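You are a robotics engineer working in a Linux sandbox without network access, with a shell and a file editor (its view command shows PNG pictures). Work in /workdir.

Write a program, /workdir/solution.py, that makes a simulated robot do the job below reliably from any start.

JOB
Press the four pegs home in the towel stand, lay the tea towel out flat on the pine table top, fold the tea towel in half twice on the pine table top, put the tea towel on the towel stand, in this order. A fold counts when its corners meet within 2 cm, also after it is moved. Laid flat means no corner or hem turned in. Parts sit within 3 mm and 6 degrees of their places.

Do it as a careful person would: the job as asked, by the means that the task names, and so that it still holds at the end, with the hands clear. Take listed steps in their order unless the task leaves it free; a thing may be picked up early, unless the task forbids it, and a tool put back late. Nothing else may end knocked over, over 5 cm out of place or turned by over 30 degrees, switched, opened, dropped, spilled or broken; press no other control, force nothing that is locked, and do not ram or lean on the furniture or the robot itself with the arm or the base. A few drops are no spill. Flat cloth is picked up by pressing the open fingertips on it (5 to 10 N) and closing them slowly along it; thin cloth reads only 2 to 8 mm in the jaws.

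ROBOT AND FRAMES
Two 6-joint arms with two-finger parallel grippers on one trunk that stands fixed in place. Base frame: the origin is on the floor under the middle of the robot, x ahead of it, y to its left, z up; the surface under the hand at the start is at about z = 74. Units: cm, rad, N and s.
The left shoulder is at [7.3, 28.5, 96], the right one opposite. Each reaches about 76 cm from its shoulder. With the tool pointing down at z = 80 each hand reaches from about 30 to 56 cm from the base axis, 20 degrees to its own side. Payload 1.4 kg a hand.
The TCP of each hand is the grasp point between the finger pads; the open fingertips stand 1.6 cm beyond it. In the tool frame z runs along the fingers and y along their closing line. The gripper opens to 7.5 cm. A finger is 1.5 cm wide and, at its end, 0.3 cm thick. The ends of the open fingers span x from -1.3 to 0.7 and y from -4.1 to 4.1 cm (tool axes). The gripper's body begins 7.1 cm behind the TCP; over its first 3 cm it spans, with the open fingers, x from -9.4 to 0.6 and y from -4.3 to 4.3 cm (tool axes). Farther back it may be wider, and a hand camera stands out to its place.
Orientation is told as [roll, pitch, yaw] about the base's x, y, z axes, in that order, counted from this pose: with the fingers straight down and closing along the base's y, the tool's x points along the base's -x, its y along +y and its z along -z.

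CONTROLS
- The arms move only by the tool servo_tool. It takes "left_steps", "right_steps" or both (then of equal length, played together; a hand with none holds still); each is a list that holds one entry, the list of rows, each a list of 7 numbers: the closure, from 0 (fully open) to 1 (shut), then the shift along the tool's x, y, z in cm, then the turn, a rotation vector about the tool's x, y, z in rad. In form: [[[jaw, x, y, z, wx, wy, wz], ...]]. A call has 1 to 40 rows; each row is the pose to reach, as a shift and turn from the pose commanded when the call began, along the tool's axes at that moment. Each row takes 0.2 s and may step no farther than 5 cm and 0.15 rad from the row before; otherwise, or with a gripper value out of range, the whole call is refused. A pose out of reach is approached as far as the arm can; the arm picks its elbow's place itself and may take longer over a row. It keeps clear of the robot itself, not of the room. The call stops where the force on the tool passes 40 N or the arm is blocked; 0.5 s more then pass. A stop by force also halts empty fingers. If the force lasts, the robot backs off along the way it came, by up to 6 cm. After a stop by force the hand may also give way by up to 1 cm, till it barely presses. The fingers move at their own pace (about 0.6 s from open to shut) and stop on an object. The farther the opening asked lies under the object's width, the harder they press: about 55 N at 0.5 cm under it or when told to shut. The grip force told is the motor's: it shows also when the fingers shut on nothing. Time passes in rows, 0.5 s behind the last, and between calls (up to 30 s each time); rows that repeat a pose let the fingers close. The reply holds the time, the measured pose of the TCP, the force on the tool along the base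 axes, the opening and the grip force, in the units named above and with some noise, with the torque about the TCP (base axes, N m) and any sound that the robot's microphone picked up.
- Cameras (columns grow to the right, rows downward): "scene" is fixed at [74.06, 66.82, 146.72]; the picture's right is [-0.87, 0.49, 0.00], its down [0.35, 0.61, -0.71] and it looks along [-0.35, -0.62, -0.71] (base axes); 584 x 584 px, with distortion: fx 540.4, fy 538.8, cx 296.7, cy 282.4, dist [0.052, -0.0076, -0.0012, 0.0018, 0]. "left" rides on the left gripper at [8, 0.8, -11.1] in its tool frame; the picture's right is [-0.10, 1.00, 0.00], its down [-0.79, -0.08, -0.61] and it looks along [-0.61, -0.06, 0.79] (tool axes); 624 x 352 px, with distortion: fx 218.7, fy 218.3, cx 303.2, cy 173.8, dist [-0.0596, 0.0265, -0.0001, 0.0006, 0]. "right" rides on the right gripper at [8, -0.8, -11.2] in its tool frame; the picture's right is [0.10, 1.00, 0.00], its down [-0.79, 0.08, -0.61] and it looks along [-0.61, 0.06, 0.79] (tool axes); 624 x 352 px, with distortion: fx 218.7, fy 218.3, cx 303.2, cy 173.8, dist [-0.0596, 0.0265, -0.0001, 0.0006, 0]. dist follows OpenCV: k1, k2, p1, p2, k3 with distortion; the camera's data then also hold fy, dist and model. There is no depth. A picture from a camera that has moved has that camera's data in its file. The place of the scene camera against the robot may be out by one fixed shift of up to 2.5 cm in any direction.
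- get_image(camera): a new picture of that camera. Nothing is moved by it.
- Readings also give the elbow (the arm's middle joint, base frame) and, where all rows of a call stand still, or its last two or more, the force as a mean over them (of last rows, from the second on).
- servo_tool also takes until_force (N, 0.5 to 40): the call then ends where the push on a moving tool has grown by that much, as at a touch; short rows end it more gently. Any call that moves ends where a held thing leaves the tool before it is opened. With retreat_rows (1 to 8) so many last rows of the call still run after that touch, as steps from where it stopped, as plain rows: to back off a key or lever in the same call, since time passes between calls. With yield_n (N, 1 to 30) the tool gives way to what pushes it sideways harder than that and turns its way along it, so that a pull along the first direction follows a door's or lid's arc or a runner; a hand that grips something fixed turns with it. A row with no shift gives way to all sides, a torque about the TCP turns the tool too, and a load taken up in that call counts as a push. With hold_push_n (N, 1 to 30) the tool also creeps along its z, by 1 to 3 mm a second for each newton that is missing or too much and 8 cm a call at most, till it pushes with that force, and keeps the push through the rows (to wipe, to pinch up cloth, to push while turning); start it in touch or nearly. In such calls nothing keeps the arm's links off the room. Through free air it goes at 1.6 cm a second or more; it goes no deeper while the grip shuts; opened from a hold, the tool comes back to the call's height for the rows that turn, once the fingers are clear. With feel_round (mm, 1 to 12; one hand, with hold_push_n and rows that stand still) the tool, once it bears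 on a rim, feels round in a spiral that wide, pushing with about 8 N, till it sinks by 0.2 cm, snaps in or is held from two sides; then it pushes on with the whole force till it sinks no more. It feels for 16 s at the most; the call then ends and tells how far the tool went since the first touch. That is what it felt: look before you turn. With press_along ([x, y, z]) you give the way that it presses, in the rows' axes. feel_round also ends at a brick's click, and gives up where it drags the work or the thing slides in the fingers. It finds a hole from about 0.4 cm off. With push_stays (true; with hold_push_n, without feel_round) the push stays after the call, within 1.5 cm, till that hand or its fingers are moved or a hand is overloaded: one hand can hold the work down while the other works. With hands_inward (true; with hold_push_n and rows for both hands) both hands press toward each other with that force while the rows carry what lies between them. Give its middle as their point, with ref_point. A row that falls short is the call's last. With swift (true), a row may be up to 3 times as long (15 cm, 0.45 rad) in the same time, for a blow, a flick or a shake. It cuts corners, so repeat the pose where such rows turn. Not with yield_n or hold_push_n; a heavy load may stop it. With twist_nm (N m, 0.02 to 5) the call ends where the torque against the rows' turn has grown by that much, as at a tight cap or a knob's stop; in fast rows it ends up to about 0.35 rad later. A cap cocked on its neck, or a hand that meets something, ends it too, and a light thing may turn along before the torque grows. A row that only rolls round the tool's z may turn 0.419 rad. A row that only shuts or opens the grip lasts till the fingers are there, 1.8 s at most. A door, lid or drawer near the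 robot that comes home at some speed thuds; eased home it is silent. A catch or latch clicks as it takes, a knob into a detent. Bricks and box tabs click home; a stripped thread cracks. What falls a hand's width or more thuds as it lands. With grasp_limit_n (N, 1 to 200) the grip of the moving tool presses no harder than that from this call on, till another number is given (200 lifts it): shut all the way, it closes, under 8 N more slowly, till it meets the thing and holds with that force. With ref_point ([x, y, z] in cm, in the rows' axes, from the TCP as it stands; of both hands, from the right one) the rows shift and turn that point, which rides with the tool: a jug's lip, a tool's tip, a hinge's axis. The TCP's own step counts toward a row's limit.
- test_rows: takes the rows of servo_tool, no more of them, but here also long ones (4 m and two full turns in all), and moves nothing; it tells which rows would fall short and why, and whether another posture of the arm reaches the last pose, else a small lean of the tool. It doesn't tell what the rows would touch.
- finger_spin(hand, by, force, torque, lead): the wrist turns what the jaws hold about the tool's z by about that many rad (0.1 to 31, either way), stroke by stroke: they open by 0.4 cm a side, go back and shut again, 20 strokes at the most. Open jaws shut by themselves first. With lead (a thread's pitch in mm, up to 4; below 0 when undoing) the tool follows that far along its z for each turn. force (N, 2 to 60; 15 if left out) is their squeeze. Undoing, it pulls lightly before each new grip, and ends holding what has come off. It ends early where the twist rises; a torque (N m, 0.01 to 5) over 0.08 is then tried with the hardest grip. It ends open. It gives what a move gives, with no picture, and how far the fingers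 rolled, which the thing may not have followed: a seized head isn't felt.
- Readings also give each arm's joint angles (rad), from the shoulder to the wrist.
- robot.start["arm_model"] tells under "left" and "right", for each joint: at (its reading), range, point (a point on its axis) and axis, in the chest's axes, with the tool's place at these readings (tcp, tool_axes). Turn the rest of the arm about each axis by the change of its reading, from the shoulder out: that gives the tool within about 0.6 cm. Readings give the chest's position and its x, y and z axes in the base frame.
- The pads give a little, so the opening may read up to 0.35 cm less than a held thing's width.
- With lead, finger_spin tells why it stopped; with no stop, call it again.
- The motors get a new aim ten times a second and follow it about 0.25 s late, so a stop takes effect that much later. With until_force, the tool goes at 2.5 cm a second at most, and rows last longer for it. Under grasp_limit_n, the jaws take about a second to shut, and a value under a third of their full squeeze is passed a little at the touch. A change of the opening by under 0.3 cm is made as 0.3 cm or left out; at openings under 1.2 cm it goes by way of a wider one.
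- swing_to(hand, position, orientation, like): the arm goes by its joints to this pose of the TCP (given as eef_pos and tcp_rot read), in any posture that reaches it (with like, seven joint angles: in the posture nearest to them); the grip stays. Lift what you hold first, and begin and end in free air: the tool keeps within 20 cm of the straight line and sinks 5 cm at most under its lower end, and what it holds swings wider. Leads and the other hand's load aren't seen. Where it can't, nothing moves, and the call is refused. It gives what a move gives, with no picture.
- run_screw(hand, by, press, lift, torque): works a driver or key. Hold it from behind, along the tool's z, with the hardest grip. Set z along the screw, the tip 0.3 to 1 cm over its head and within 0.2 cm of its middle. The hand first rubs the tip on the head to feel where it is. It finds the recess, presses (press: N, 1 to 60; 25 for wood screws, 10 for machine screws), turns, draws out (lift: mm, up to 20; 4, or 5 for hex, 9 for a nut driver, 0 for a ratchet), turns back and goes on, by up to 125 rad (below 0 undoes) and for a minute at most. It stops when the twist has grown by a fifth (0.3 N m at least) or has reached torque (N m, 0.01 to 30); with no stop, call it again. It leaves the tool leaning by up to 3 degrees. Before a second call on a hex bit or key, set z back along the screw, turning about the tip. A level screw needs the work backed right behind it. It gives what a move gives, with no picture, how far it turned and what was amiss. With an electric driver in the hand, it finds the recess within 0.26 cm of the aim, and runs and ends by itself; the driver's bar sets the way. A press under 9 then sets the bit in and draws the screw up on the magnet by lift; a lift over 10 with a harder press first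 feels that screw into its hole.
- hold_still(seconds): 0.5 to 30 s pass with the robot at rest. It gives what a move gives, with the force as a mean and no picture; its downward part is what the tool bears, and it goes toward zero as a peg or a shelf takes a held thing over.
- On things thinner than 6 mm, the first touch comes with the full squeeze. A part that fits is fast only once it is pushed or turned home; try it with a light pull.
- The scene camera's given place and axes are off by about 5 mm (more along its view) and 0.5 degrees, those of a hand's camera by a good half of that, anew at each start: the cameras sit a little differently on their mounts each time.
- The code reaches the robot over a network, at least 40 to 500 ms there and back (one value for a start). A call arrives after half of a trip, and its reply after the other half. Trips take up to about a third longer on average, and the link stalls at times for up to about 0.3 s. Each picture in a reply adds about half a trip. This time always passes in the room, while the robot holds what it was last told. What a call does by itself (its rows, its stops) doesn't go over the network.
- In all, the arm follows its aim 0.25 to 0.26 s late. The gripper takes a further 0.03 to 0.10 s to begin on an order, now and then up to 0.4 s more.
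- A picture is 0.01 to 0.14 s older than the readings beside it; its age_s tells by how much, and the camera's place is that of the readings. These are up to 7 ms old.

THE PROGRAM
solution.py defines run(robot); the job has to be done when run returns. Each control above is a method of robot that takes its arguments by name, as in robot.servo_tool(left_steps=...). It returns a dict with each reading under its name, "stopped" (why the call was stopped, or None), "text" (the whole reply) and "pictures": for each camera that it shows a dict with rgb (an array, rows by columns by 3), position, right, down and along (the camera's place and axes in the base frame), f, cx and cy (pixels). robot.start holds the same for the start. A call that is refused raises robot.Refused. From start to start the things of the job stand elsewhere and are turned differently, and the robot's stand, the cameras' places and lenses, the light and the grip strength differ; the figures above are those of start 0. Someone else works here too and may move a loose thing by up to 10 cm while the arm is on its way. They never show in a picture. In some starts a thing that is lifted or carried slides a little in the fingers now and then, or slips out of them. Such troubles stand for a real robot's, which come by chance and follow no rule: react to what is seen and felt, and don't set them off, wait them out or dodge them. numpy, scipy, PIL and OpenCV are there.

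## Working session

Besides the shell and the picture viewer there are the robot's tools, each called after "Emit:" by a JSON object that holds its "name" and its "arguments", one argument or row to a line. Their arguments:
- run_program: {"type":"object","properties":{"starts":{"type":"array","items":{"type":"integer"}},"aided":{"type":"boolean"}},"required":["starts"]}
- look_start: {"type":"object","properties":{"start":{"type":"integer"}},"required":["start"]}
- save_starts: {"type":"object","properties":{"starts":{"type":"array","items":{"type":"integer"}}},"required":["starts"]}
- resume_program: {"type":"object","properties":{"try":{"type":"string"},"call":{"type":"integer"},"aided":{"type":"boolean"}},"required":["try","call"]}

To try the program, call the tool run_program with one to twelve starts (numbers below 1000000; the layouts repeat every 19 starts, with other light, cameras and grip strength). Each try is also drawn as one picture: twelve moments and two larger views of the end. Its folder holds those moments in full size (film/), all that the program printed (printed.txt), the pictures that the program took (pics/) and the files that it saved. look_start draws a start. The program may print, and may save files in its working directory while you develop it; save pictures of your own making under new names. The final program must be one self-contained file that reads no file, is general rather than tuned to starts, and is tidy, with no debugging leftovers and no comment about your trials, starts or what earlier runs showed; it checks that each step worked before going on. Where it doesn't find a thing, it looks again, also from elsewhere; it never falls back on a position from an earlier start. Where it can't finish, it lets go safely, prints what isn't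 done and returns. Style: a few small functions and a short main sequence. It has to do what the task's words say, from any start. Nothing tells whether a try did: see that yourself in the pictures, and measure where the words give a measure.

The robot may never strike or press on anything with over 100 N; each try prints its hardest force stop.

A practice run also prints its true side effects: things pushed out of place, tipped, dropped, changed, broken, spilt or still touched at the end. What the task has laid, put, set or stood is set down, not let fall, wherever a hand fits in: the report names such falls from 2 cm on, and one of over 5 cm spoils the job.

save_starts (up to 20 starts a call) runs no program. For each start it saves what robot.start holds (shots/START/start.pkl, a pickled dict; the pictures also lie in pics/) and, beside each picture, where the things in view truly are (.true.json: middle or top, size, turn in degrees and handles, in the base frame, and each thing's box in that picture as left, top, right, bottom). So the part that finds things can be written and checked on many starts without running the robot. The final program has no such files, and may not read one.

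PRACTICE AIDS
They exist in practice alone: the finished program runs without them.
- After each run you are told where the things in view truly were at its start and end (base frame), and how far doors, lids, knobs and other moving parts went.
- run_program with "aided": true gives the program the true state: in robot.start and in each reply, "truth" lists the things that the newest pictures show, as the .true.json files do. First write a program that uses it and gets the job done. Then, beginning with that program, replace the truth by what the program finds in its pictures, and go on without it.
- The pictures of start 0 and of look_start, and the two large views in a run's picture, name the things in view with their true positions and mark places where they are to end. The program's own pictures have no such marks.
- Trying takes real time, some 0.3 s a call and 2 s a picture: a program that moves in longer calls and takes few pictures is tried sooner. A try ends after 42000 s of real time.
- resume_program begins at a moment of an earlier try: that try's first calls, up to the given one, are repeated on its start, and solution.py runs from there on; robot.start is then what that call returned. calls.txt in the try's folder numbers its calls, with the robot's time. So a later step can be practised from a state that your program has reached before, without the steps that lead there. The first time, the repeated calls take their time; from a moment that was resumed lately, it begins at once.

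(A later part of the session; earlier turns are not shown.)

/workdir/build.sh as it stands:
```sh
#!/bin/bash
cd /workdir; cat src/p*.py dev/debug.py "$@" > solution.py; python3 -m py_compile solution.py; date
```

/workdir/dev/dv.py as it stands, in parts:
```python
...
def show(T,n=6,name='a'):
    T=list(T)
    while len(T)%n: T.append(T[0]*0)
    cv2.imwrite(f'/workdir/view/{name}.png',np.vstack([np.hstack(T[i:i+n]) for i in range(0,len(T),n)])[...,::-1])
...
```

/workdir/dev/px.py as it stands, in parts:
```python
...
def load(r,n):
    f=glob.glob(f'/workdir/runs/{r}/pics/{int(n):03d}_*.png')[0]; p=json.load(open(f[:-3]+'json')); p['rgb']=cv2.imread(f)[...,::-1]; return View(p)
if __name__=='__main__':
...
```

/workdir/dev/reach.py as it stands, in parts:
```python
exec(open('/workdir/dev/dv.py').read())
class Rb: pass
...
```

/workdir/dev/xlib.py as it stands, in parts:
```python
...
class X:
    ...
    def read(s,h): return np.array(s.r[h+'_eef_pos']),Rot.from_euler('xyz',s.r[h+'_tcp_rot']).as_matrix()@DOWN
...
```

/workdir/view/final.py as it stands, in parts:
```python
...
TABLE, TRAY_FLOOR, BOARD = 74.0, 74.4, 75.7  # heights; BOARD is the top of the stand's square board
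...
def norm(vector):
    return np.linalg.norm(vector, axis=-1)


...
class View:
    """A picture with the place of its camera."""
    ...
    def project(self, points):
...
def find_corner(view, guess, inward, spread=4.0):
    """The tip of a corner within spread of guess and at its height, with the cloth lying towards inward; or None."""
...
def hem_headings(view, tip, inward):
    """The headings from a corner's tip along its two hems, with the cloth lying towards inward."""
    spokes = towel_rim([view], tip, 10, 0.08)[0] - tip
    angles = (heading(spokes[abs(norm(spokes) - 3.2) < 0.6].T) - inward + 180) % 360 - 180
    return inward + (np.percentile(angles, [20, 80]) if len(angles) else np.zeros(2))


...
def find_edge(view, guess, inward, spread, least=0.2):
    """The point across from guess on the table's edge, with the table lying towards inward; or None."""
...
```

```bash
cd /workdir; cat src/p2_view.py src/p5_arm.py src/p6_cell.py
```

```text
# ---------------------------------------------------------------- pictures

class View:
    """A picture with the place of its camera."""

    def __init__(self, picture):
        self.rgb = picture["rgb"].astype(np.float32)
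        self.eye = np.array(picture["position"], float)
        self.axes = np.array([picture[k] for k in ("right", "down", "along")], float)
        self.focal, self.middle = np.array([picture["f"], picture["fy"]]), np.array([picture["cx"], picture["cy"]])
        self.dist = picture["dist"]
        self.hidden = np.zeros(self.rgb.shape[:2], np.uint8)

    def corrected(self, error, shift=0.0):
        view, (eye, axes) = copy.copy(self), moved(error, self.eye, self.axes.T)
        view.eye, view.axes = eye + shift, axes.T
        return view

    def project(self, points):
        local = (np.asarray(points) - self.eye) @ self.axes.T
        depth = np.maximum(local[..., 2], 1e-3)
        x, y = np.clip(local[..., 0] / depth, -3, 3), np.clip(local[..., 1] / depth, -3, 3)
        k1, k2, p1, p2, k3 = self.dist
        r2 = np.minimum(x * x + y * y, 3.5)
        gain = 1 + r2 * (k1 + r2 * (k2 + r2 * k3))
        u = x * gain + 2 * p1 * x * y + p2 * (r2 + 2 * x * x)
        v = y * gain + 2 * p2 * x * y + p1 * (r2 + 2 * y * y)
        return np.stack([u, v], -1) * self.focal + self.middle

    def slide(self, points, z):
        """The points moved along their lines of sight to the height z."""
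        rays = np.asarray(points) - self.eye
        return self.eye + rays * (z - self.eye[2]) / rays[..., 2:]

    def hide(self, points, margin=7):
        """Marks the convex hull of the points as not to be looked at."""
        hull = cv2.convexHull(np.round(self.project(points)).astype(np.int32))
        cv2.fillConvexPoly(self.hidden, hull, 1)
        cv2.polylines(self.hidden, [hull], True, 1, margin)

    def tones(self, blur):
        """The blurred colours over the brightness around them; not a number where hidden."""
        around = cv2.blur(cv2.blur(self.rgb.mean(2), (31, 31)), (31, 31)) + 20
        tones = cv2.GaussianBlur(self.rgb, (0, 0), blur) / around[..., None]
        tones[self.hidden > 0] = np.nan
        return tones


def sample(image, pixels):
    pixels = pixels.astype(np.float32)
    return cv2.remap(image, pixels[..., 0], pixels[..., 1], cv2.INTER_LINEAR, borderValue=(np.nan,) * 4)


def edge_merit(view, outlines, merit, blur):
    """How well each point of each convex outline lies on an edge; merit judges the tones inside and outside."""
    pixels, tones = view.project(outlines), view.tones(blur)
    outward = unit(np.gradient(pixels, axis=1)[..., ::-1] * [1, -1])
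    sense = np.sign(((pixels - pixels.mean(1, keepdims=True)) * outward).sum((1, 2)))
    outward *= 1.4 * blur * sense[:, None, None]
    return np.nan_to_num(merit(sample(tones, pixels - outward), sample(tones, pixels + outward)))


def search(score, guess, spread, blur, count):
    """Searches guess +- spread for the values with the best score, in ever less blur. Gives them and their score."""
    guess, spread = np.array(guess, float), np.array(spread, float)
    tries = guess + spread * RANDOM.uniform(-1, 1, (count, len(guess)))
    for width in np.geomspace(blur, 0.8, 9):
        scores = score(tries, width)
        best = tries[np.argsort(-scores)[:24]]
        pick = RANDOM.integers(0, len(best), (3, 600))
        tries = best[pick[0] // 2] + 0.6 * (best[pick[1]] - best[pick[2]])
        tries += 0.008 * width * spread * RANDOM.normal(size=tries.shape)
        tries = np.clip(np.r_[best, tries], guess - spread, guess + spread)
    return best[0], scores.max()


def fit(view, outline, merit, guess, spread, blur=2.0, count=3000):
    """The values within guess +- spread whose outline lies best on edges, and their merit."""
    return search(lambda v, width: edge_merit(view, outline(v), merit, width).mean(1), guess, spread, blur, count)


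def black_inside(inside, outside):
    return np.tanh(np.maximum(0.8 - inside.sum(-1) / (outside.sum(-1) + 1e-3), 0) / 0.3)


def browner_inside(inside, outside):
    return np.tanh((outside - inside) @ [-0.1, 0.6, 0.5] / 0.2)


def not_red(tones):
    red, green, _ = np.moveaxis(tones / (tones.sum(-1, keepdims=True) + 0.1), -1, 0)
    return np.clip((0.2 - red + green) / 0.05, 0, 1)


def table_inside(inside, outside):
    return np.tanh((inside - outside).sum(-1) / 0.8) * not_red(inside)


def any_edge(inside, outside):
    return np.tanh(norm(outside - inside) / 0.4)


# ---------------------------------------------------------------- the arms

FULL_STRETCH = 51.45  # from shoulder to wrist
STIFFNESS = 1900.0, 7800.0, 7800.0  # of wrist, elbow and shoulder, in N cm per rad
GEAR_PLAY = 0.6  # sideways, at the fingertips


class Arm:
    """One arm. A pose is a pair of the TCP's place and the tool's axes, corrected for the wrist's measured twist."""

    def __init__(self, robot, side):
        self.robot, self.side, self.state = robot, side, robot.start
        self.root = at(robot.start["arm_model"][side]["point"][0], robot.start["chest position"][2])
        self.twist, self.jaw = np.zeros(3), float(self.width() < 7)
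        self.command, self.adrift, self.sounds = self.reading(), False, ""
        self.view = None  # the hand camera's last picture
        self.peg = None  # the held peg's foot in the tool's axes, and the tool's axes that stand it upright
        self.pressed = None  # the pose in which the fingertips press on the cloth

    def width(self):
        return self.state[self.side + "_gripper_width"]

    def reading(self):
        turn = Rotation.from_euler("xyz", self.state[self.side + "_tcp_rot"]).as_matrix() @ DOWN
        return np.array(self.state[self.side + "_eef_pos"], float), turn

    def joints(self, point, turn):
        """For a pose: the places of shoulder, wrist and hub, and the axes of the two joints between the last two."""
        hub = point - 16.55 * turn[:, 2] - 4.4 * turn[:, 0]
        out = unit(at(hub - self.root, 0))
        across = np.cross(UP, out)
        down = unit(turn[:, 2] - across * (turn[:, 2] @ across))
        return self.root + 2 * out, hub - 7.4 * down, hub, across, np.cross(across, down)

    def spare_reach(self, point, turn):
        shoulder, wrist = self.joints(*self.as_read(point, turn))[:2]
        return FULL_STRETCH - norm(wrist - shoulder)

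    def reaches(self, point, turn, margin=1.5):
        """Whether the pose leaves this margin of reach and keeps the wrist's joints within their ranges."""
        point, turn = self.as_read(point, turn)
        shoulder, wrist, hub, across, back = self.joints(point, turn)
        span, out = min(norm(wrist - shoulder), 51.5), np.cross(across, UP)
        forearm = np.arctan2((wrist - shoulder)[2], (wrist - shoulder) @ out) - np.arccos((span - 62 / span) / 50.4)
        pitch = np.arctan2((hub - wrist) @ out, (wrist - hub)[2])
        return span < FULL_STRETCH - margin and forearm - pitch < 0.17 and back @ turn[:, 0] > np.cos(2.0)

    def error(self, point, turn, twist):
        """What takes a pose as read to the true one if the wrist's joints are off by twist.

        The readings are right in place, though not in angle, for fingers that point straight down ahead."""
        def bend(point, turn):
            _, wrist, hub, across, back = self.joints(point, turn)
            return motion(wrist, twist[1] * across) @ motion(hub, twist[0] * back + twist[2] * turn[:, 2])

        ahead, error = self.root + [35, 0, -15], bend(point, turn)
        error[:3, 3] += ahead - moved(bend(ahead, DOWN), ahead, DOWN)[0]
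        return error

    def as_true(self, point, turn):
        return moved(self.error(point, turn, self.twist), point, turn)

    def as_read(self, point, turn):
        pose = point, turn
        for _ in range(2):
            pose = moved(np.linalg.inv(self.error(*pose, self.twist)), point, turn)
        return pose

    def pose(self):
        return self.as_true(*self.reading())

    def tip(self):
        point, turn = self.pose()
        return point + FINGER * turn[:, 2]

    def goal(self):
        return self.as_true(*self.command)

    def outward(self, point, tilt):
        """The pose at point whose fingers lean away from the shoulder by tilt."""
        facing = heading(np.asarray(point) - self.root)
        return np.array(point, float), lean(facing, tilt) @ hand(facing)

    def least_tilt(self, point, least):
        return next((tilt for tilt in range(least, 60, 2)
                     if self.reaches(*self.outward(point, tilt), np.interp(tilt, [30, 40], [2.6, 1.5]))), 60)

    def placed(self, tip, turn, towards=None, margins=(2.5, 1.0)):
        """The pose with the fingertips at tip, turned so but leaning as much as the reach asks for."""
        towards = heading(tip - self.root) if towards is None else towards
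        for margin, tilt in itertools.product(margins, sorted(range(-30, 70, 2), key=abs)):
            if self.reaches(*tip_at(tip, lean(towards, tilt) @ turn), margin):
                return tip_at(tip, lean(towards, tilt) @ turn)
        return tip_at(tip, turn)

    def can_take(self, *poses):
        """Whether the arm gets through these poses without meeting the robot."""
        rows = copy.copy(self).rows(poses, [])
        return "would fall short" not in self.robot.test_rows(**{self.side + "_steps": rows})["text"]

    def pressing(self, point, turn, force):
        """The pose to command so that the soft joints press straight down with force at this pose."""
        shoulder, wrist = self.joints(point, turn)[:2]
        pose = point, turn
        for pivot, stiffness in zip((wrist, self.state[self.side + "_elbow"], shoulder), STIFFNESS):
            pose = moved(motion(pivot, np.cross(point - pivot, -force * UP) / stiffness), *pose)
        return pose

    def rows(self, poses, jaws):
        """The servo rows for these poses, the last of which becomes the commanded one."""
        (origin, axes), rows = self.command, []
        for k, pose in enumerate(poses):
            point, turn = self.command = self.as_read(*pose)
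            self.jaw = jaws[k] if k < len(jaws) else self.jaw
            rows.append([self.jaw, *(axes.T @ (point - origin)), *rotvec(axes.T @ turn)])
        return [rows]

    def move(self, *poses, **options):
        move({self: poses}, **options)

    def grip(self, jaw):
        self.move(self.goal(), jaw=jaw)

    def shift(self, vector, **options):
        point, turn = self.goal()
        self.move((point + vector, turn), **options)

    def anchor(self):
        """In free air: makes the commanded pose known again after a call that was cut short."""
        if self.adrift:
            point, turn = self.command
            with contextlib.suppress(self.robot.Refused):
                self.state = self.robot.swing_to(
                    hand=self.side, position=list(point), like=self.state[self.side + "_joint angles"],
                    orientation=list(Rotation.from_matrix(turn @ DOWN).as_euler("xyz")))
                self.adrift = False

    def make_way(self):
        """Goes out to its side, so that the other arm can work in the middle."""
        self.move(self.outward(at([32, 1.3 * self.root[1]], 96), 5))
        self.anchor()

    def look(self):
        """A picture from the hand at rest, with the gripper hidden in it."""
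        self.state = self.robot.hold_still(seconds=0.5)
        view = View(self.robot.get_image(camera=self.side)["pictures"][self.side])
        point, turn = self.reading()
        parts = [itertools.product((-9, -0.2), (-5.3, 5.3), (-7, -10))]
        for side in (-1, 1):
            inner = side * self.width() / 2
            parts.append([*itertools.product((-1.3, 0.8), (inner, inner + side * 0.4), [1.8]),
                          *itertools.product((-4, 0.8), (inner, inner + side * 2.6), [-6]),
                          *itertools.product((-9, 0.5), (inner - side * 2, inner + side * 2.6), [-7.5])])
        for part in parts:
            view.hide(point + np.array(list(part)) @ turn.T)
        self.view = view.corrected(self.error(point, turn, self.twist))
        return self.view


def play(paths, jaws=None, **options):
    """Runs one row for each pose of each arm's path, with the jaws listed for it. Gives the rows left, and why."""
    count = max(map(len, paths.values()))
    for first in range(0, count, 40):
        steps = {arm.side + "_steps": arm.rows(path[first:first + 40], (jaws or {}).get(arm, [])[first:])
                 for arm, path in paths.items()}
        reply = next(iter(paths)).robot.servo_tool(**steps, **options)
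        for arm in paths:
            arm.state = reply
            arm.sounds += reply.get("heard") or ""
        why = reply["stopped"] or " ".join(f"{key}: {reply[key]}" for key in reply if "out of reach" in key)
        if why:
            row = re.search(r"row (\d+)", why)
            done = first + int(row[1] if row else 1)
            for arm, path in paths.items():
                short = re.search(arm.side + r" hand out of reach.*?short by ([\d.]+)", why)
                cut_short = reply["stopped"] or short and float(short[1]) > 0.3
                arm.command, arm.adrift = arm.reading() if cut_short else arm.as_read(*path[:done][-1]), True
            return max(count - done, 1), why
    return 0, None


def move(stations, jaw=None, step=4.0, rest=1, patience=3):
    """Takes the arms together through their lists of poses, in straight lines; goes on after a harmless stop."""
    paths = {arm: [arm.goal()] for arm in stations}
    for poses in zip(*stations.values()):
        legs = [(path[-1], pose) for path, pose in zip(paths.values(), poses)]
        count = 1 + int(max(max(norm(b[0] - a[0]) / step, norm(rotvec(a[1].T @ b[1])) / 0.13) for a, b in legs))
        for path, leg in zip(paths.values(), legs):
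            path += [between(*leg, (i + 1) / count) for i in range(count)]
    left, why = play({arm: path[1:] + path[-1:] * rest for arm, path in paths.items()},
                     None if jaw is None else {arm: [jaw] for arm in paths})
    if why and max(norm(arm.goal()[0] - path[-1][0]) for arm, path in paths.items()) + 2 * ("reach" not in why) > 1:
        patience -= 1 if "reach" in why or "left the tool" in why else 2
        if patience < 0:
            raise Trouble(f"a move was cut short ({why})")
        move({arm: path[-max(left - rest, 1):] for arm, path in paths.items()}, None, step + 0.1, rest, patience)


def together(*stations, **options):
    """Moves the arms through stations that each give a pose for every arm."""
    move({arm: [station[arm] for station in stations] for arm in stations[0]}, **options)


def settle(tips, axes=(1, 1, 1), steps=4):
    """Pushes the commands on until the fingertips, which the joints' friction holds back, are at their places."""
    for _ in range(steps):
        misses = {arm: (tip - arm.tip()) * axes for arm, tip in tips.items()}
        poses = {arm: (arm.goal()[0] + miss * min(1, 0.8 / norm(miss)), arm.goal()[1])
                 for arm, miss in misses.items() if norm(miss) > 0.25}
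        poses = {arm: pose for arm, pose in poses.items() if arm.spare_reach(*pose) > 0.4}
        if poses:
            together(poses)


# ---------------------------------------------------------------- the workplace

class Cell:
    """Both arms, the scene camera and what has been seen of the workplace."""

    def __init__(self, robot):
        self.robot, self.left, self.right = robot, Arm(robot, "left"), Arm(robot, "right")
        self.scene_error = np.eye(4), np.zeros(3)
        self.stand = None  # its x, y and heading
        self.spot = None  # the place on the table's near edge where the towel's corners are gripped
        self.side_edge = None  # a point of the table's right edge, and the heading from there into the table
        self.open_corner = None  # where the folded towel's corners meet, and the heading from there into the cloth

    def scene(self):
        return View(self.robot.get_image(camera="scene")["pictures"]["scene"]).corrected(*self.scene_error)

    def park(self, *arms, jaw=None):
        move({arm: [arm.outward(at([29, 0.85 * arm.root[1]], 99), 10)] for arm in arms}, jaw)
        for arm in arms:
            arm.anchor()

    def stand_views(self):
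        yield self.scene()
        for place, tilt in (([30, 26, 104], 20), ([36, 42, 106], 25), ([38, 14, 102], 20)):
            self.left.move(self.left.outward(place, tilt))
            yield self.left.look()

    def locate_stand(self):
        for view in self.stand_views():
            self.stand = find_stand(view)
            if self.stand is not None:
                return self.stand
        raise Trouble("the stand is not to be seen")


def sight_holes(view, stand):
    """The middles of the stand's holes as a view shows them whose camera may be turned and shifted a little."""
    def askew(points, v):
        return view.eye + v[:, None, 3:] + (points - view.eye) @ rot(v[:, :3])

    outline = partial(askew, board_outline(view.eye, np.insert(stand, 2, BOARD)[None])[0])
    error = fit_board(view, outline, np.zeros(6), np.repeat([0.17, 2], 3), np.repeat([0.04, 2], 3))
    guesses = [] if error is None else askew(square(stand, HOLE_HALF, BOARD), error[None])[0]
    holes = [find_hole(view, guess, 1.6, least=0.25) for guess in guesses]
    return np.array([hole for hole in holes if hole is not None]).reshape(-1, 3)


def solve_mounts(stand, sightings):
    """Fits the stand, a twist for each of the three cameras and a shift for each picture to the holes seen."""
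    def misses(values):
        holes = square(values[:3], HOLE_HALF, BOARD)
        twists, shifts = values[3:12].reshape(3, 3), values[12:].reshape(-1, 3)
        errors = [twists / [[0.008], [0.07], [0.07]]]
        for (camera, error, view, seen), shift in zip(sightings, shifts):
            nearest = holes[norm(seen[:, None] - square(stand, HOLE_HALF, BOARD)).argmin(1)]
            errors += [(view.corrected(error(twists[camera]), shift).project(nearest) - view.project(seen)) / 0.5,
                       shift / (0.3 if camera else 1.5)]
        return np.concatenate([np.ravel(error) for error in errors])

    result = least_squares(misses, np.r_[stand, np.zeros(9 + 3 * len(sightings))], loss="soft_l1", x_scale="jac")
    log('shifts', result.x[15:])
    return result.x[:3], result.x[3:12].reshape(3, 3), result.x[12:15], result.cost


def calibrate(cell):
    """Measures from the stand's holes how the scene camera and the wrists truly sit."""
    left, right = cell.left, cell.right
    for veer in (0, -14, 14):
        cell.park(left, right, jaw=1.0)
        stand, sightings = cell.locate_stand(), []
        for arm, place, tilt in ((right, [35, stand[1] - 32, 100], 32), (right, [42, stand[1] - 29, 94], 42),
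                                 (left, [30, stand[1] - 9, 101], 17), (left, [35, stand[1] + 10, 97], 20)):
            if arm is left:
                cell.park(right)
            facing = heading(at(stand, 0) - place) + veer
            arm.move((np.array(place), lean(facing, tilt) @ hand(facing)))
            view = arm.look()
            sightings.append((1 + (arm is right), partial(arm.error, *arm.reading()), view, sight_holes(view, stand)))
        cell.park(left)
        view = cell.scene()
        sightings.insert(0, (0, partial(motion, view.eye), view, sight_holes(view, stand)))
        stand, twists, shift, cost = solve_mounts(stand, sightings)
        counts = [len(sighting[3]) for sighting in sightings]
        log("calibration", stand, np.degrees(twists), shift, cost, counts, truth('towel stand')[:1] and truth('towel stand')[0]['centre'])
        if cost < 45 and min(sum(counts[1:3]), sum(counts[3:])) >= 5:
            cell.stand, cell.scene_error = stand, (motion(view.eye, twists[0]), shift)
            left.twist, right.twist = twists[1:]
            return
    raise Trouble("the cameras could not be matched to the stand")
```

```bash
cd /workdir; d=runs/170_start355; ls $d/pics | grep png | sed -n '40,100p' | tr '\n' ' '; echo; grep -n get_image $d/calls.txt | sed -n '38,75p' | tr '\n' ' '
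```

```text
172_scene.png 175_left.png 178_left.png 184_left.png 187_left.png 190_left.png 194_left.png 197_left.png 200_left.png 211_scene.png 214_right.png 217_right.png 220_right.png 223_right.png 236_scene.png 239_left.png 242_left.png 247_left.png 251_left.png 254_left.png 257_left.png 260_left.png 266_left.png 269_left.png 278_right.png 281_right.png 284_right.png 286_scene.png 287_scene.png 290_right.png 293_right.png 308_right.png 316_right.png 340_left.png 351_left.png 361_left.png 373_left.png 382_left.png 402_left.png 414_left.png 423_left.png 433_left.png 443_left.png 467_scene.png 468_scene.png 471_right.png 474_right.png 489_right.png 496_right.png 504_right.png 528_left.png 539_left.png 547_left.png 567_scene.png 568_scene.png 571_right.png 574_right.png 587_right.png 595_right.png 602_right.png 624_left.png 
149:149 218.0 s get_image 152:152 220.9 s get_image 157:157 226.9 s get_image 160:160 231.6 s get_image 163:163 234.2 s get_image 166:166 238.1 s get_image 169:169 242.9 s get_image 172:172 247.6 s get_image 182:182 261.5 s get_image 185:185 264.7 s get_image 188:188 268.1 s get_image 191:191 271.5 s get_image 194:194 274.4 s get_image 205:205 292.4 s get_image 208:208 297.7 s get_image 211:211 300.6 s get_image 216:216 306.7 s get_image 219:219 311.3 s get_image 222:222 314.0 s get_image 225:225 318.0 s get_image 228:228 323.0 s get_image 233:233 330.9 s get_image 236:236 335.8 s get_image 244:244 349.6 s get_image 247:247 352.7 s get_image 250:250 358.6 s get_image 252:252 361.5 s get_image 253:253 362.9 s get_image 256:256 366.7 s get_image 259:259 371.3 s get_image 273:273 395.2 s get_image 280:280 405.3 s get_image 303:303 441.8 s get_image 313:313 454.9 s get_image 323:323 468.1 s get_image 334:334 482.1 s get_image 343:343 494.0 s get_image 362:362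 516.2 s get_image 
```

```bash
cd /workdir; cat > dev/t355.py <<'E'
exec(open('/workdir/dev/dv.py').read())
r=sys.argv[1]; T=[]
for n in sys.argv[2].split(','):
    f=glob.glob(f'/workdir/runs/{r}/pics/{int(n):03d}_*.png')[0]; p=json.load(open(f[:-3]+'json')); im=cv2.imread(f)[...,::-1].copy(); p['rgb']=im; v=View(p)
    print(n, v.eye)
    im=np.ascontiguousarray(im)
    for x in range(20,70,5):
        for y in range(-50,20,5):
            q=np.array([x,y,TABLE]); 
            if (q-v.eye)@v.axes[2]<5 or norm((q-v.eye)[:2])>25: continue
            u=v.project(q)
            cv2.circle(im,(int(u[0]),int(u[1])),2,(0,200,0),-1)
            if x%10==0 and y%10==0: cv2.putText(im,f'{x},{y}',(int(u[0])+3,int(u[1])),0,0.4,(0,90,255),1,cv2.LINE_AA)
    cv2.putText(im,n,(3,13),0,0.5,(0,90,255),1,cv2.LINE_AA); T.append(im)
show(T,2)
E
python3 dev/t355.py 170_start355 290,293,308,340,351,382
```

```text
290 [ 43.75 -19.19  95.55]
293 [ 43.98 -39.46  94.49]
308 [ 43.97 -42.47  93.81]
340 [30.81 -0.31 95.71]
351 [28.25  0.23 95.83]
382 [26.61 -0.79 95.78]
```

View /workdir/view/a.png

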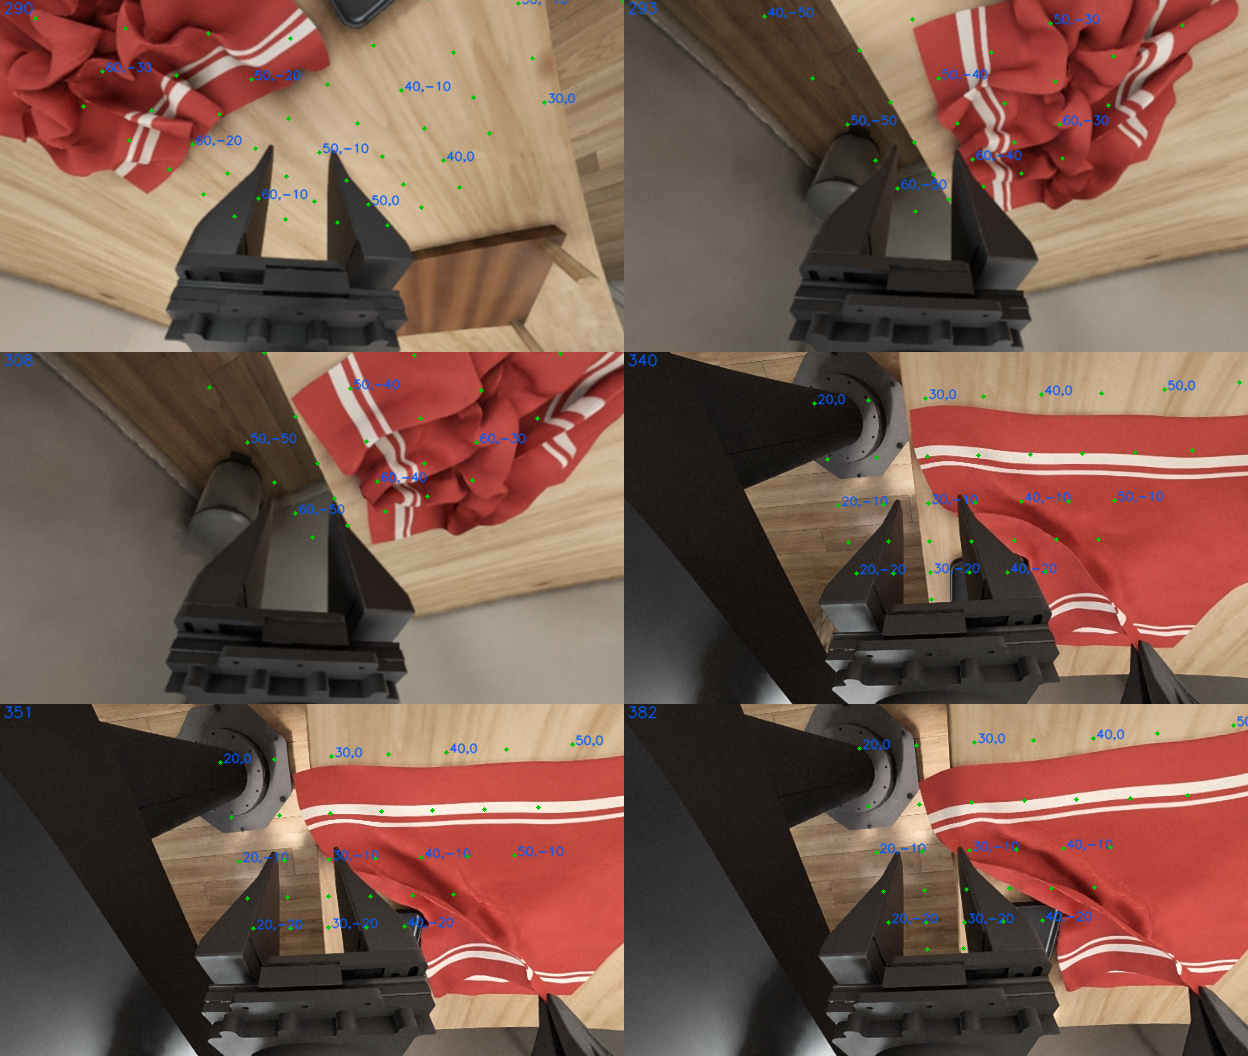

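```bash
cd /workdir; cat > dev/t355b.py <<'E'
exec(open('/workdir/dev/dv.py').read())
r=sys.argv[1]; T=[]; size=300
c=np.array([float(x) for x in sys.argv[3].split(',')]+[TABLE])
for n in sys.argv[2].split(','):
    f=glob.glob(f'/workdir/runs/{r}/pics/{int(n):03d}_*.png')[0]; p=json.load(open(f[:-3]+'json')); im=cv2.imread(f)[...,::-1].copy(); p['rgb']=im; v=View(p)
    k=find_corner(v,c,-35,5); e=find_edge(v,c,0,2.5,least=0.08)
    print(n, v.eye,k,e, None if k is None else hem_headings(v,k,-35))
    s=np.linspace(8,-8,size); g=c+np.stack([*np.meshgrid(s,s,indexing='ij'),np.zeros((size,size))],-1)
    px=v.project(g).astype(np.float32); im=cv2.remap(v.rgb,px[...,0],px[...,1],cv2.INTER_CUBIC)
    im=np.clip(im+1.0*(im-cv2.GaussianBlur(im,(0,0),8)),0,255).astype(np.uint8)
    for q,col in((k,(0,255,0)),(e,(0,0,255))):
        if q is not None: cv2.circle(im,(int((8-(q-c)[1])/16*size),int((8-(q-c)[0])/16*size)),2,col,-1)
    cv2.putText(im,n,(3,13),0,0.5,(0,90,255),1,cv2.LINE_AA); T.append(im)
show(T,4)
E
python3 dev/t355b.py 170_start355 340,351,361,373,382,402,414,423,433,443,528,539 28,-3
```

```text
340 [30.81 -0.31 95.71] [28.69 -1.   74.  ] [26.55 -3.   74.  ] [-87.     5.89]
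351 [28.25  0.23 95.83] [26.61 -1.39 74.  ] [28.47 -3.   74.  ] [-80.31  11.92]
361 [26.7   0.14 95.59] [25.66 -2.17 74.  ] [28.4 -3.  74. ] [-78.23  17.04]
373 [28.   -0.84 95.53] [25.79 -2.08 74.  ] [28.42 -3.   74.  ] [-80.31  16.46]
382 [26.61 -0.79 95.78] [25.1  -3.03 74.  ] [28.26 -3.   74.  ] [-75.03  20.29]
402 [26.75 -1.73 95.79] [25.26 -3.51 74.  ] [28.35 -3.   74.  ] [-79.17  22.72]
414 [27.96 -1.65 95.53] [25.68 -3.13 74.  ] [28.38 -3.   74.  ] [-78.23  19.91]
423 [26.41 -1.83 95.84] [24.93 -3.63 74.  ] [28.09 -3.   74.  ] [-73.67  22.67]
433 [27.98 -1.79 95.57] [25.44 -3.53 74.  ] [28.34 -3.   74.  ] [-76.87  22.7 ]
443 [26.19 -2.09 95.72] [24.69 -3.96 74.  ] None [-75.89  23.02]
528 [30.91 -0.28 95.67] [27.93 -2.76 74.  ] [27. -3. 74.] [-63.96  27.25]
539 [27.73 -1.1  95.57] [25.9  -2.51 74.  ] [28.45 -3.   74.  ] [-59.43  29.33]
```

View /workdir/view/a.png

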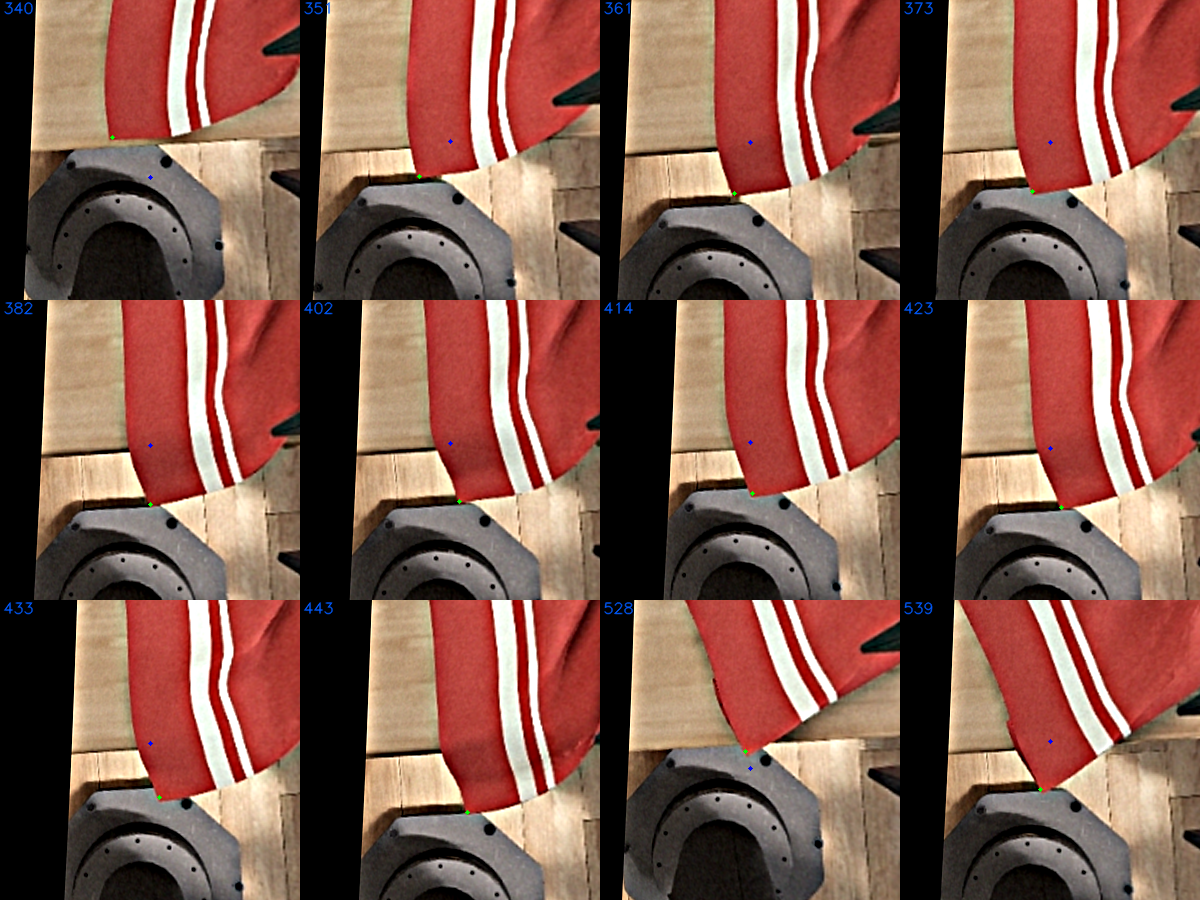

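```bash
cd /workdir; for r in $(seq 120 170); do n=$(ls runs/${r}_start*/v*.pkl 2>/dev/null | wc -l); m=$(ls -d runs/${r}_start* 2>/dev/null | wc -l); echo -n "$r:$m:$n "; done; echo; cat dev/c.sh; ls dev | tr '\n' ' '
```

```text
120:12:1948 121:12:1869 122:1:49 123:12:1927 124:12:1971 125:12:2006 126:12:1752 127:12:0 128:1:2 129:1:9 130:12:2047 131:12:0 132:12:0 133:12:2262 134:1:5 135:1:5 136:1:5 137:12:2173 138:12:0 139:1:6 140:1:1 141:1:30 142:1:1 143:1:18 144:1:10 145:1:3 146:1:41 147:1:62 148:12:0 149:12:0 150:0:0 151:1:9 152:1:9 153:1:9 154:1:9 155:1:9 156:1:19 157:12:2192 158:1:19 159:1:14 160:1:14 161:1:6 162:1:1 163:1:5 164:1:11 165:1:9 166:12:0 167:1:7 168:1:2 169:1:3 170:12:0 
#!/bin/bash
# c.sh ["experiment body"]: build src + diagnostics (+ resume experiment)
cd /workdir
if [ -n "$1" ]; then sed -n '1,/^    return cell/p' dev/clib.py > dev/var.py; printf 'def experiment(robot):\n    %s\n' "$1" >> dev/var.py; ./build.sh dev/spy.py dev/var.py; else ./build.sh dev/spy.py; fi
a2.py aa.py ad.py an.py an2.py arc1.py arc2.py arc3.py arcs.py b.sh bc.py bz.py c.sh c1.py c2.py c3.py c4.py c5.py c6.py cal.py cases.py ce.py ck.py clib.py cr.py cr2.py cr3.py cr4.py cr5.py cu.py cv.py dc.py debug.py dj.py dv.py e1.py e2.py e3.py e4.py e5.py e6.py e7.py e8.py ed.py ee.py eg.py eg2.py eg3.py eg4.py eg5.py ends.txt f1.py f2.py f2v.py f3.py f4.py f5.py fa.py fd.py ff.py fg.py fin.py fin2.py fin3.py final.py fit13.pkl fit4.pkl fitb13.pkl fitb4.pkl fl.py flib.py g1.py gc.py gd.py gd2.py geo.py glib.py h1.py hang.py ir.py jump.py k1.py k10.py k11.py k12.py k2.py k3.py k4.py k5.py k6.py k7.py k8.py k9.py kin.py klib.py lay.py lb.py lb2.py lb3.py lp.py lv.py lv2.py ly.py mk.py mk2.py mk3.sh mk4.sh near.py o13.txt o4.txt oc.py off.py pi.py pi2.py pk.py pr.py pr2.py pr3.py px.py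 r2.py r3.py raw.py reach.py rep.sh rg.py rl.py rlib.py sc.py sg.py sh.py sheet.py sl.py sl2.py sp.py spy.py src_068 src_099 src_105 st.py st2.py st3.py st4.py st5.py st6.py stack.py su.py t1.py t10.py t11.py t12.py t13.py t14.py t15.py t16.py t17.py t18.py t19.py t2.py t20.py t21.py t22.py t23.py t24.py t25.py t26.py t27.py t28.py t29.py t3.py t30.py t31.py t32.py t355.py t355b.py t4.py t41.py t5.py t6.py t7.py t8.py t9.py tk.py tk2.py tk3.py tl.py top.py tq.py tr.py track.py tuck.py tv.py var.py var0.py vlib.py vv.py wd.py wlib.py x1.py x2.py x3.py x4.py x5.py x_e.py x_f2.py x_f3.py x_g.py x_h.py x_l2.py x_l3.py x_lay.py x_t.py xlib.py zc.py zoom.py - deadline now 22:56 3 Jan
```

Emit:
{"name": "save_starts", "arguments": {
  "starts": [347,348,349,350,351,352,353,354,355,356,357,358]
}}

```text
shots/347: start.pkl, pics/000_scene.true.json, pics/000_right.true.json, pics/000_left.true.json
shots/348: start.pkl, pics/000_scene.true.json, pics/000_right.true.json, pics/000_left.true.json
shots/349: start.pkl, pics/000_scene.true.json, pics/000_right.true.json, pics/000_left.true.json
shots/350: start.pkl, pics/000_scene.true.json, pics/000_right.true.json, pics/000_left.true.json
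shots/351: start.pkl, pics/000_scene.true.json, pics/000_right.true.json, pics/000_left.true.json
shots/352: start.pkl, pics/000_scene.true.json, pics/000_right.true.json, pics/000_left.true.json
shots/353: start.pkl, pics/000_scene.true.json, pics/000_right.true.json, pics/000_left.true.json
shots/354: start.pkl, pics/000_scene.true.json, pics/000_right.true.json, pics/000_left.true.json
shots/355: start.pkl, pics/000_scene.true.json, pics/000_right.true.json, pics/000_left.true.json
shots/356: start.pkl, pics/000_scene.true.json, pics/000_right.true.json, pics/000_left.true.json
shots/357: start.pkl, pics/000_scene.true.json, pics/000_right.true.json, pics/000_left.true.json
shots/358: start.pkl, pics/000_scene.true.json, pics/000_right.true.json, pics/000_left.true.json
```

```bash
cd /workdir; cat dev/spy.py; cat dev/eg5.py; ls runs/157_start259/v*.pkl | sed 's/.*\///' | tr '\n' ' ' | cut -c1800-; grep -E "room|edge" runs/157_start259/printed.txt
```

```text
# ---- cloth diagnostics
import json
OUT = open('data.jsonl', 'w')
def rec(kind, **k):
    print(json.dumps(dict(kind=kind, n=DBG['n'], c=DBG['calls']) | {a: (np.round(b, 2).tolist() if isinstance(b, (np.ndarray, float, list)) else b) for a, b in k.items()}), file=OUT, flush=True)
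def towel():
    T = truth('tea towel'); return T[0] if T else None
def rel(c, o, t): return (np.array(c) - o) @ np.array([way(t), way(t + 90), UP]).T
def spread(c): return norm(c[:, None] - c).max()
def peek():
    DBG['cell'].scene(); T = towel()
    if T is None: DBG['cell'].left.look(); T = towel()
    return T
def wrap(name, after):
    f = globals()[name]
    def g(*a, **k):
        r = f(*a, **k)
        try: after(r, *a, **k)
        except Exception: log('spy failed', name, traceback.format_exc().splitlines()[-1])
        return r
    globals()[name] = g
_init = Cell.__init__
def _keep(self, robot): _init(self, robot); DBG['cell'] = self
Cell.__init__ = _keep
def _corner(r, view, guess, inward, spread=4):
    T = towel(); c = np.array(T['own_corners']); near = [i for i in range(4) if norm(c[i] - guess) < 8]; P = c[near] if near else np.array(T['corners'])[[norm(np.array(T['corners']) - guess).argmin()]]
    rec('corner', which=''.join('ABCD'[i] for i in near) or 'K', inward=round(float(inward)), found=None if r is None else r[:2], true=rel(P, at(guess if r is None else r, 74), inward))
wrap('find_corner', _corner)
def _held(kind, arms):
    T = peek(); c = np.array(T['own_corners'])
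    for a in arms:
        a.look(); q = (c - a.tip()) @ a.pose()[1]; rec(kind, side=a.side, w=a.width(), jaws=q[norm(q) < 7], **DBG['before'])
wrap('pinch', lambda r, arm, *a: _held('pinch', [arm]))
_scoop = scoop
def scoop(arm, lip, overhang, inward, side):
    c = np.array((towel() or peek())['own_corners']); q = rel(c, lip, inward)
    try:
        r = _scoop(arm, lip, overhang, inward, side)
    finally:
        DBG['before'] = dict(at=q[norm(q) < 6], lean=round(float(np.degrees(np.arccos(-arm.goal()[1][2, 2]))))); _held('face', [arm])
    rec('reach', r=rel(r, lip, inward)[:2]); return r
_pat = iron_corner
def iron_corner(arm, corner, inward, facing):
    c0 = np.array(peek()['own_corners']); _pat(arm, corner, inward, facing); arm.look(); T = towel() or peek(); c = np.array(T['own_corners'])
    if T['lies_open'] > 0.8: rec('iron0', z0=float(c0[0, 2] - 74), z=c[:, 2] - 74)
    elif norm(c[0] - c[1]) > 15: rec('iron1', AD=rel(c[0], c[3], inward + 45), BC=rel(c[1], c[2], inward + 45), top=T['top_z'] - 74, rimz=np.array(T['corners'])[:, 2] - 74)
    else: rec('iron2', at=rel(c, c[2], inward), w0=float(spread(c0)), w1=float(spread(c)), top=T['top_z'] - 74)
def _laid(r, cell, tips, course, *a):
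    T = peek(); c = np.array(T['own_corners'])
    if norm(c[0] - c[1]) > 15: rec('fold1', AD=rel(c[0], c[3], course), BC=rel(c[1], c[2], course), D=c[3] - [0, 0, 74], course=float(course))
    else: rec('fold2', miss=rel(c, c[1:3].mean(0), course), worst=float(spread(c)), S=c[1:3].mean(0) - [0, 0, 74], course=float(course), rim=np.array(T['corners'])[:, :2])
wrap('lay_onto', _laid)
def _flat(r, corners, area, slack):
    T = peek(); c = np.array(T['own_corners']); rec('flat', ok=bool(r), seen=norm(corners - np.roll(corners, -1, 0)), area=area / 1360, open=T['lies_open'], top=T['top_z'] - 74, sides=norm(c - np.roll(c, -1, 0)), z=c[:, 2] - 74)
wrap('lies_flat', _flat)
wrap('find_tray', lambda r, view: rec('tray', off=None if r is None else r.mean(0) - truth('peg tray')[0]['centre']))
def _end(r, cell, *a):
    T = peek(); c = np.array(T['own_corners']); rec('end', miss=rel(c, c.mean(0), cell.stand[2]), worst=float(spread(c)), centre=np.array(T['centre']) - at(cell.stand, BOARD), open=T['lies_open'])
wrap('put_on_stand', _end)
_close = close_slowly
def close_slowly(arm, pose):
    arm.look(); T = towel() or peek(); c = np.array(T['own_corners']); R = arm.pose()[1]; q = rel(c, arm.tip(), heading(-R[:, 0]))
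    DBG['before'] = dict(at=q[norm(q) < 5], roll=round(float(np.degrees(np.arcsin(R[2, 1]))), 1), tilt=round(float(np.degrees(np.arcsin(R[2, 0])))), open=arm.width())
    _close(arm, pose)
_let = let_go
def let_go(*arms):
    for a in arms:
        a.look(); T = towel() or peek(); c = np.array(T['own_corners']); R = a.pose()[1]; t = heading(R[:, 2]); near = [i for i in range(4) if norm(c[i] - a.tip()) < 6]
        rec('release', side=a.side, which=''.join('ABCD'[i] for i in near), jaws=((c - a.tip()) @ R)[near], at=rel(c[near], at(a.tip(), 74), t), h=float(a.tip()[2] - 74), miss=rel(a.tip(), DBG.get('tips', {}).get(a, a.tip()), t), t=round(float(t)), lean=round(float(np.degrees(np.arccos(-R[2, 2])))))
    _let(*arms); c2 = np.array(peek()['own_corners']); rec('flop', moved=c2 - c)
_draw = draw
def draw(vectors, *a):
    c0 = np.array(peek()['own_corners']); _draw(vectors, *a); c = np.array(peek()['own_corners']); t = truth('peg tray')
    rec('slide', asked=[v[:2].tolist() for v in vectors.values()], went=c - c0, tray=t and t[0]['centre'][:2])
_settle = settle
def settle(tips, *a, **k): DBG['tips'] = tips; _settle(tips, *a, **k)
def _ironed(r, *a):
    T = peek(); c = np.array(T['own_corners']); t = DBG['cell'].open_corner[1] + 45; rec('iron1', AD=rel(c[0], c[3], t), BC=rel(c[1], c[2], t), top=T['top_z'] - 74)
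wrap('fold_once', _ironed)

# timeline of the lay-downs
def _tl(tag):
    T = peek(); c = DBG['cell']; rec('tl', tag=tag, fold=DBG['lay'], P=np.array(T['own_corners']) - [0, 0, 74], L=c.left.tip() - [0, 0, 74], R=c.right.tip() - [0, 0, 74], Lg=c.left.goal()[0] - c.left.pose()[0], Rg=c.right.goal()[0] - c.right.pose()[0])
_lay2, _tog = lay_onto, together
def together(*a, **k):
    _tog(*a, **k)
    if DBG.get('lay') and not DBG.get('insettle'): _tl('move')
_settle2 = settle
def settle(*a, **k):
    DBG['insettle'] = 1
    try: _settle2(*a, **k)
    finally: DBG['insettle'] = 0
    if DBG.get('lay'): _tl('settled')
_mw = Arm.make_way
def _mw2(self):
    _mw(self)
    if DBG.get('lay'): _tl('away_' + self.side)
Arm.make_way = _mw2
def lay_onto(cell, tips, course, path, corner=None):
    DBG['lay'] = 1 if corner is None else 2
    try:
        rec('tl0', fold=DBG['lay'], course=float(course), Lt=tips[cell.left][0][:2], Rt=tips[cell.right][0][:2], corner=None if corner is None else corner[:2]); _tl('begin')
        _lay2(cell, tips, course, path, corner)
    finally: DBG['lay'] = 0
exec(open('/workdir/dev/dv.py').read())
import re
X=[]
for run in sys.argv[1:]:
  for f in sorted(glob.glob(f'/workdir/runs/{run}_start*/data.jsonl')):
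    D=[json.loads(l) for l in open(f)]; r=f.split('/')[-2]; m=re.search(r'p(\d+) room (\[.*?\]) (\[.*?\])',open(f.replace('data.jsonl','log.txt')).read())
    if not m: continue
    n=[d for d in D if d['kind']=='tray'][-1]['n']; o=[]
    for y in (-8,-17,-25,-32):
        e=find_edge(saved(r,n+1),[31,y],0,8,0); o+=[e[0]-29.5,LAST['m']]
    X.append(o)
X=np.array(X); print(X.mean(0),X.std(0),X.min(0),sep='\n')
ight.pkl v124_scene.pkl v125_scene.pkl v126_right.pkl v127_scene.pkl v128_right.pkl v129_scene.pkl v130_scene.pkl v131_scene.pkl v132_scene.pkl v133_left.pkl v134_scene.pkl v135_scene.pkl v136_left.pkl v137_scene.pkl v138_left.pkl v139_left.pkl v140_right.pkl v141_left.pkl v142_right.pkl v143_scene.pkl v144_scene.pkl v145_scene.pkl v146_scene.pkl v147_right.pkl v148_left.pkl v149_scene.pkl v150_scene.pkl v151_scene.pkl v152_scene.pkl v153_scene.pkl v154_scene.pkl v155_scene.pkl v156_scene.pkl v157_right.pkl v158_scene.pkl v159_scene.pkl v160_right.pkl v161_scene.pkl v162_right.pkl v163_right.pkl v164_left.pkl v165_left.pkl v166_scene.pkl v167_left.pkl v168_right.pkl v169_left.pkl v170_scene.pkl v171_scene.pkl v172_right.pkl v173_scene.pkl v174_scene.pkl v175_right.pkl v176_left.pkl v177_scene.pkl v178_scene.pkl v179_scene.pkl v180_scene.pkl v181_scene.pkl v182_scene.pkl v183_scene.pkl v184_left.pkl v185_left.pkl v186_scene.pkl v187_scene.pkl v188_left.pkl v189_scene.pkl v190_scene.pkl v191_left.pkl v192_scene.pkl v193_left.pkl v194_left.pkl v195_scene.pkl v196_left.pkl v197_scene.pkl v198_scene.pkl v199_left.pkl v200_left.pkl v201_scene.pkl v202_scene.pkl 
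```

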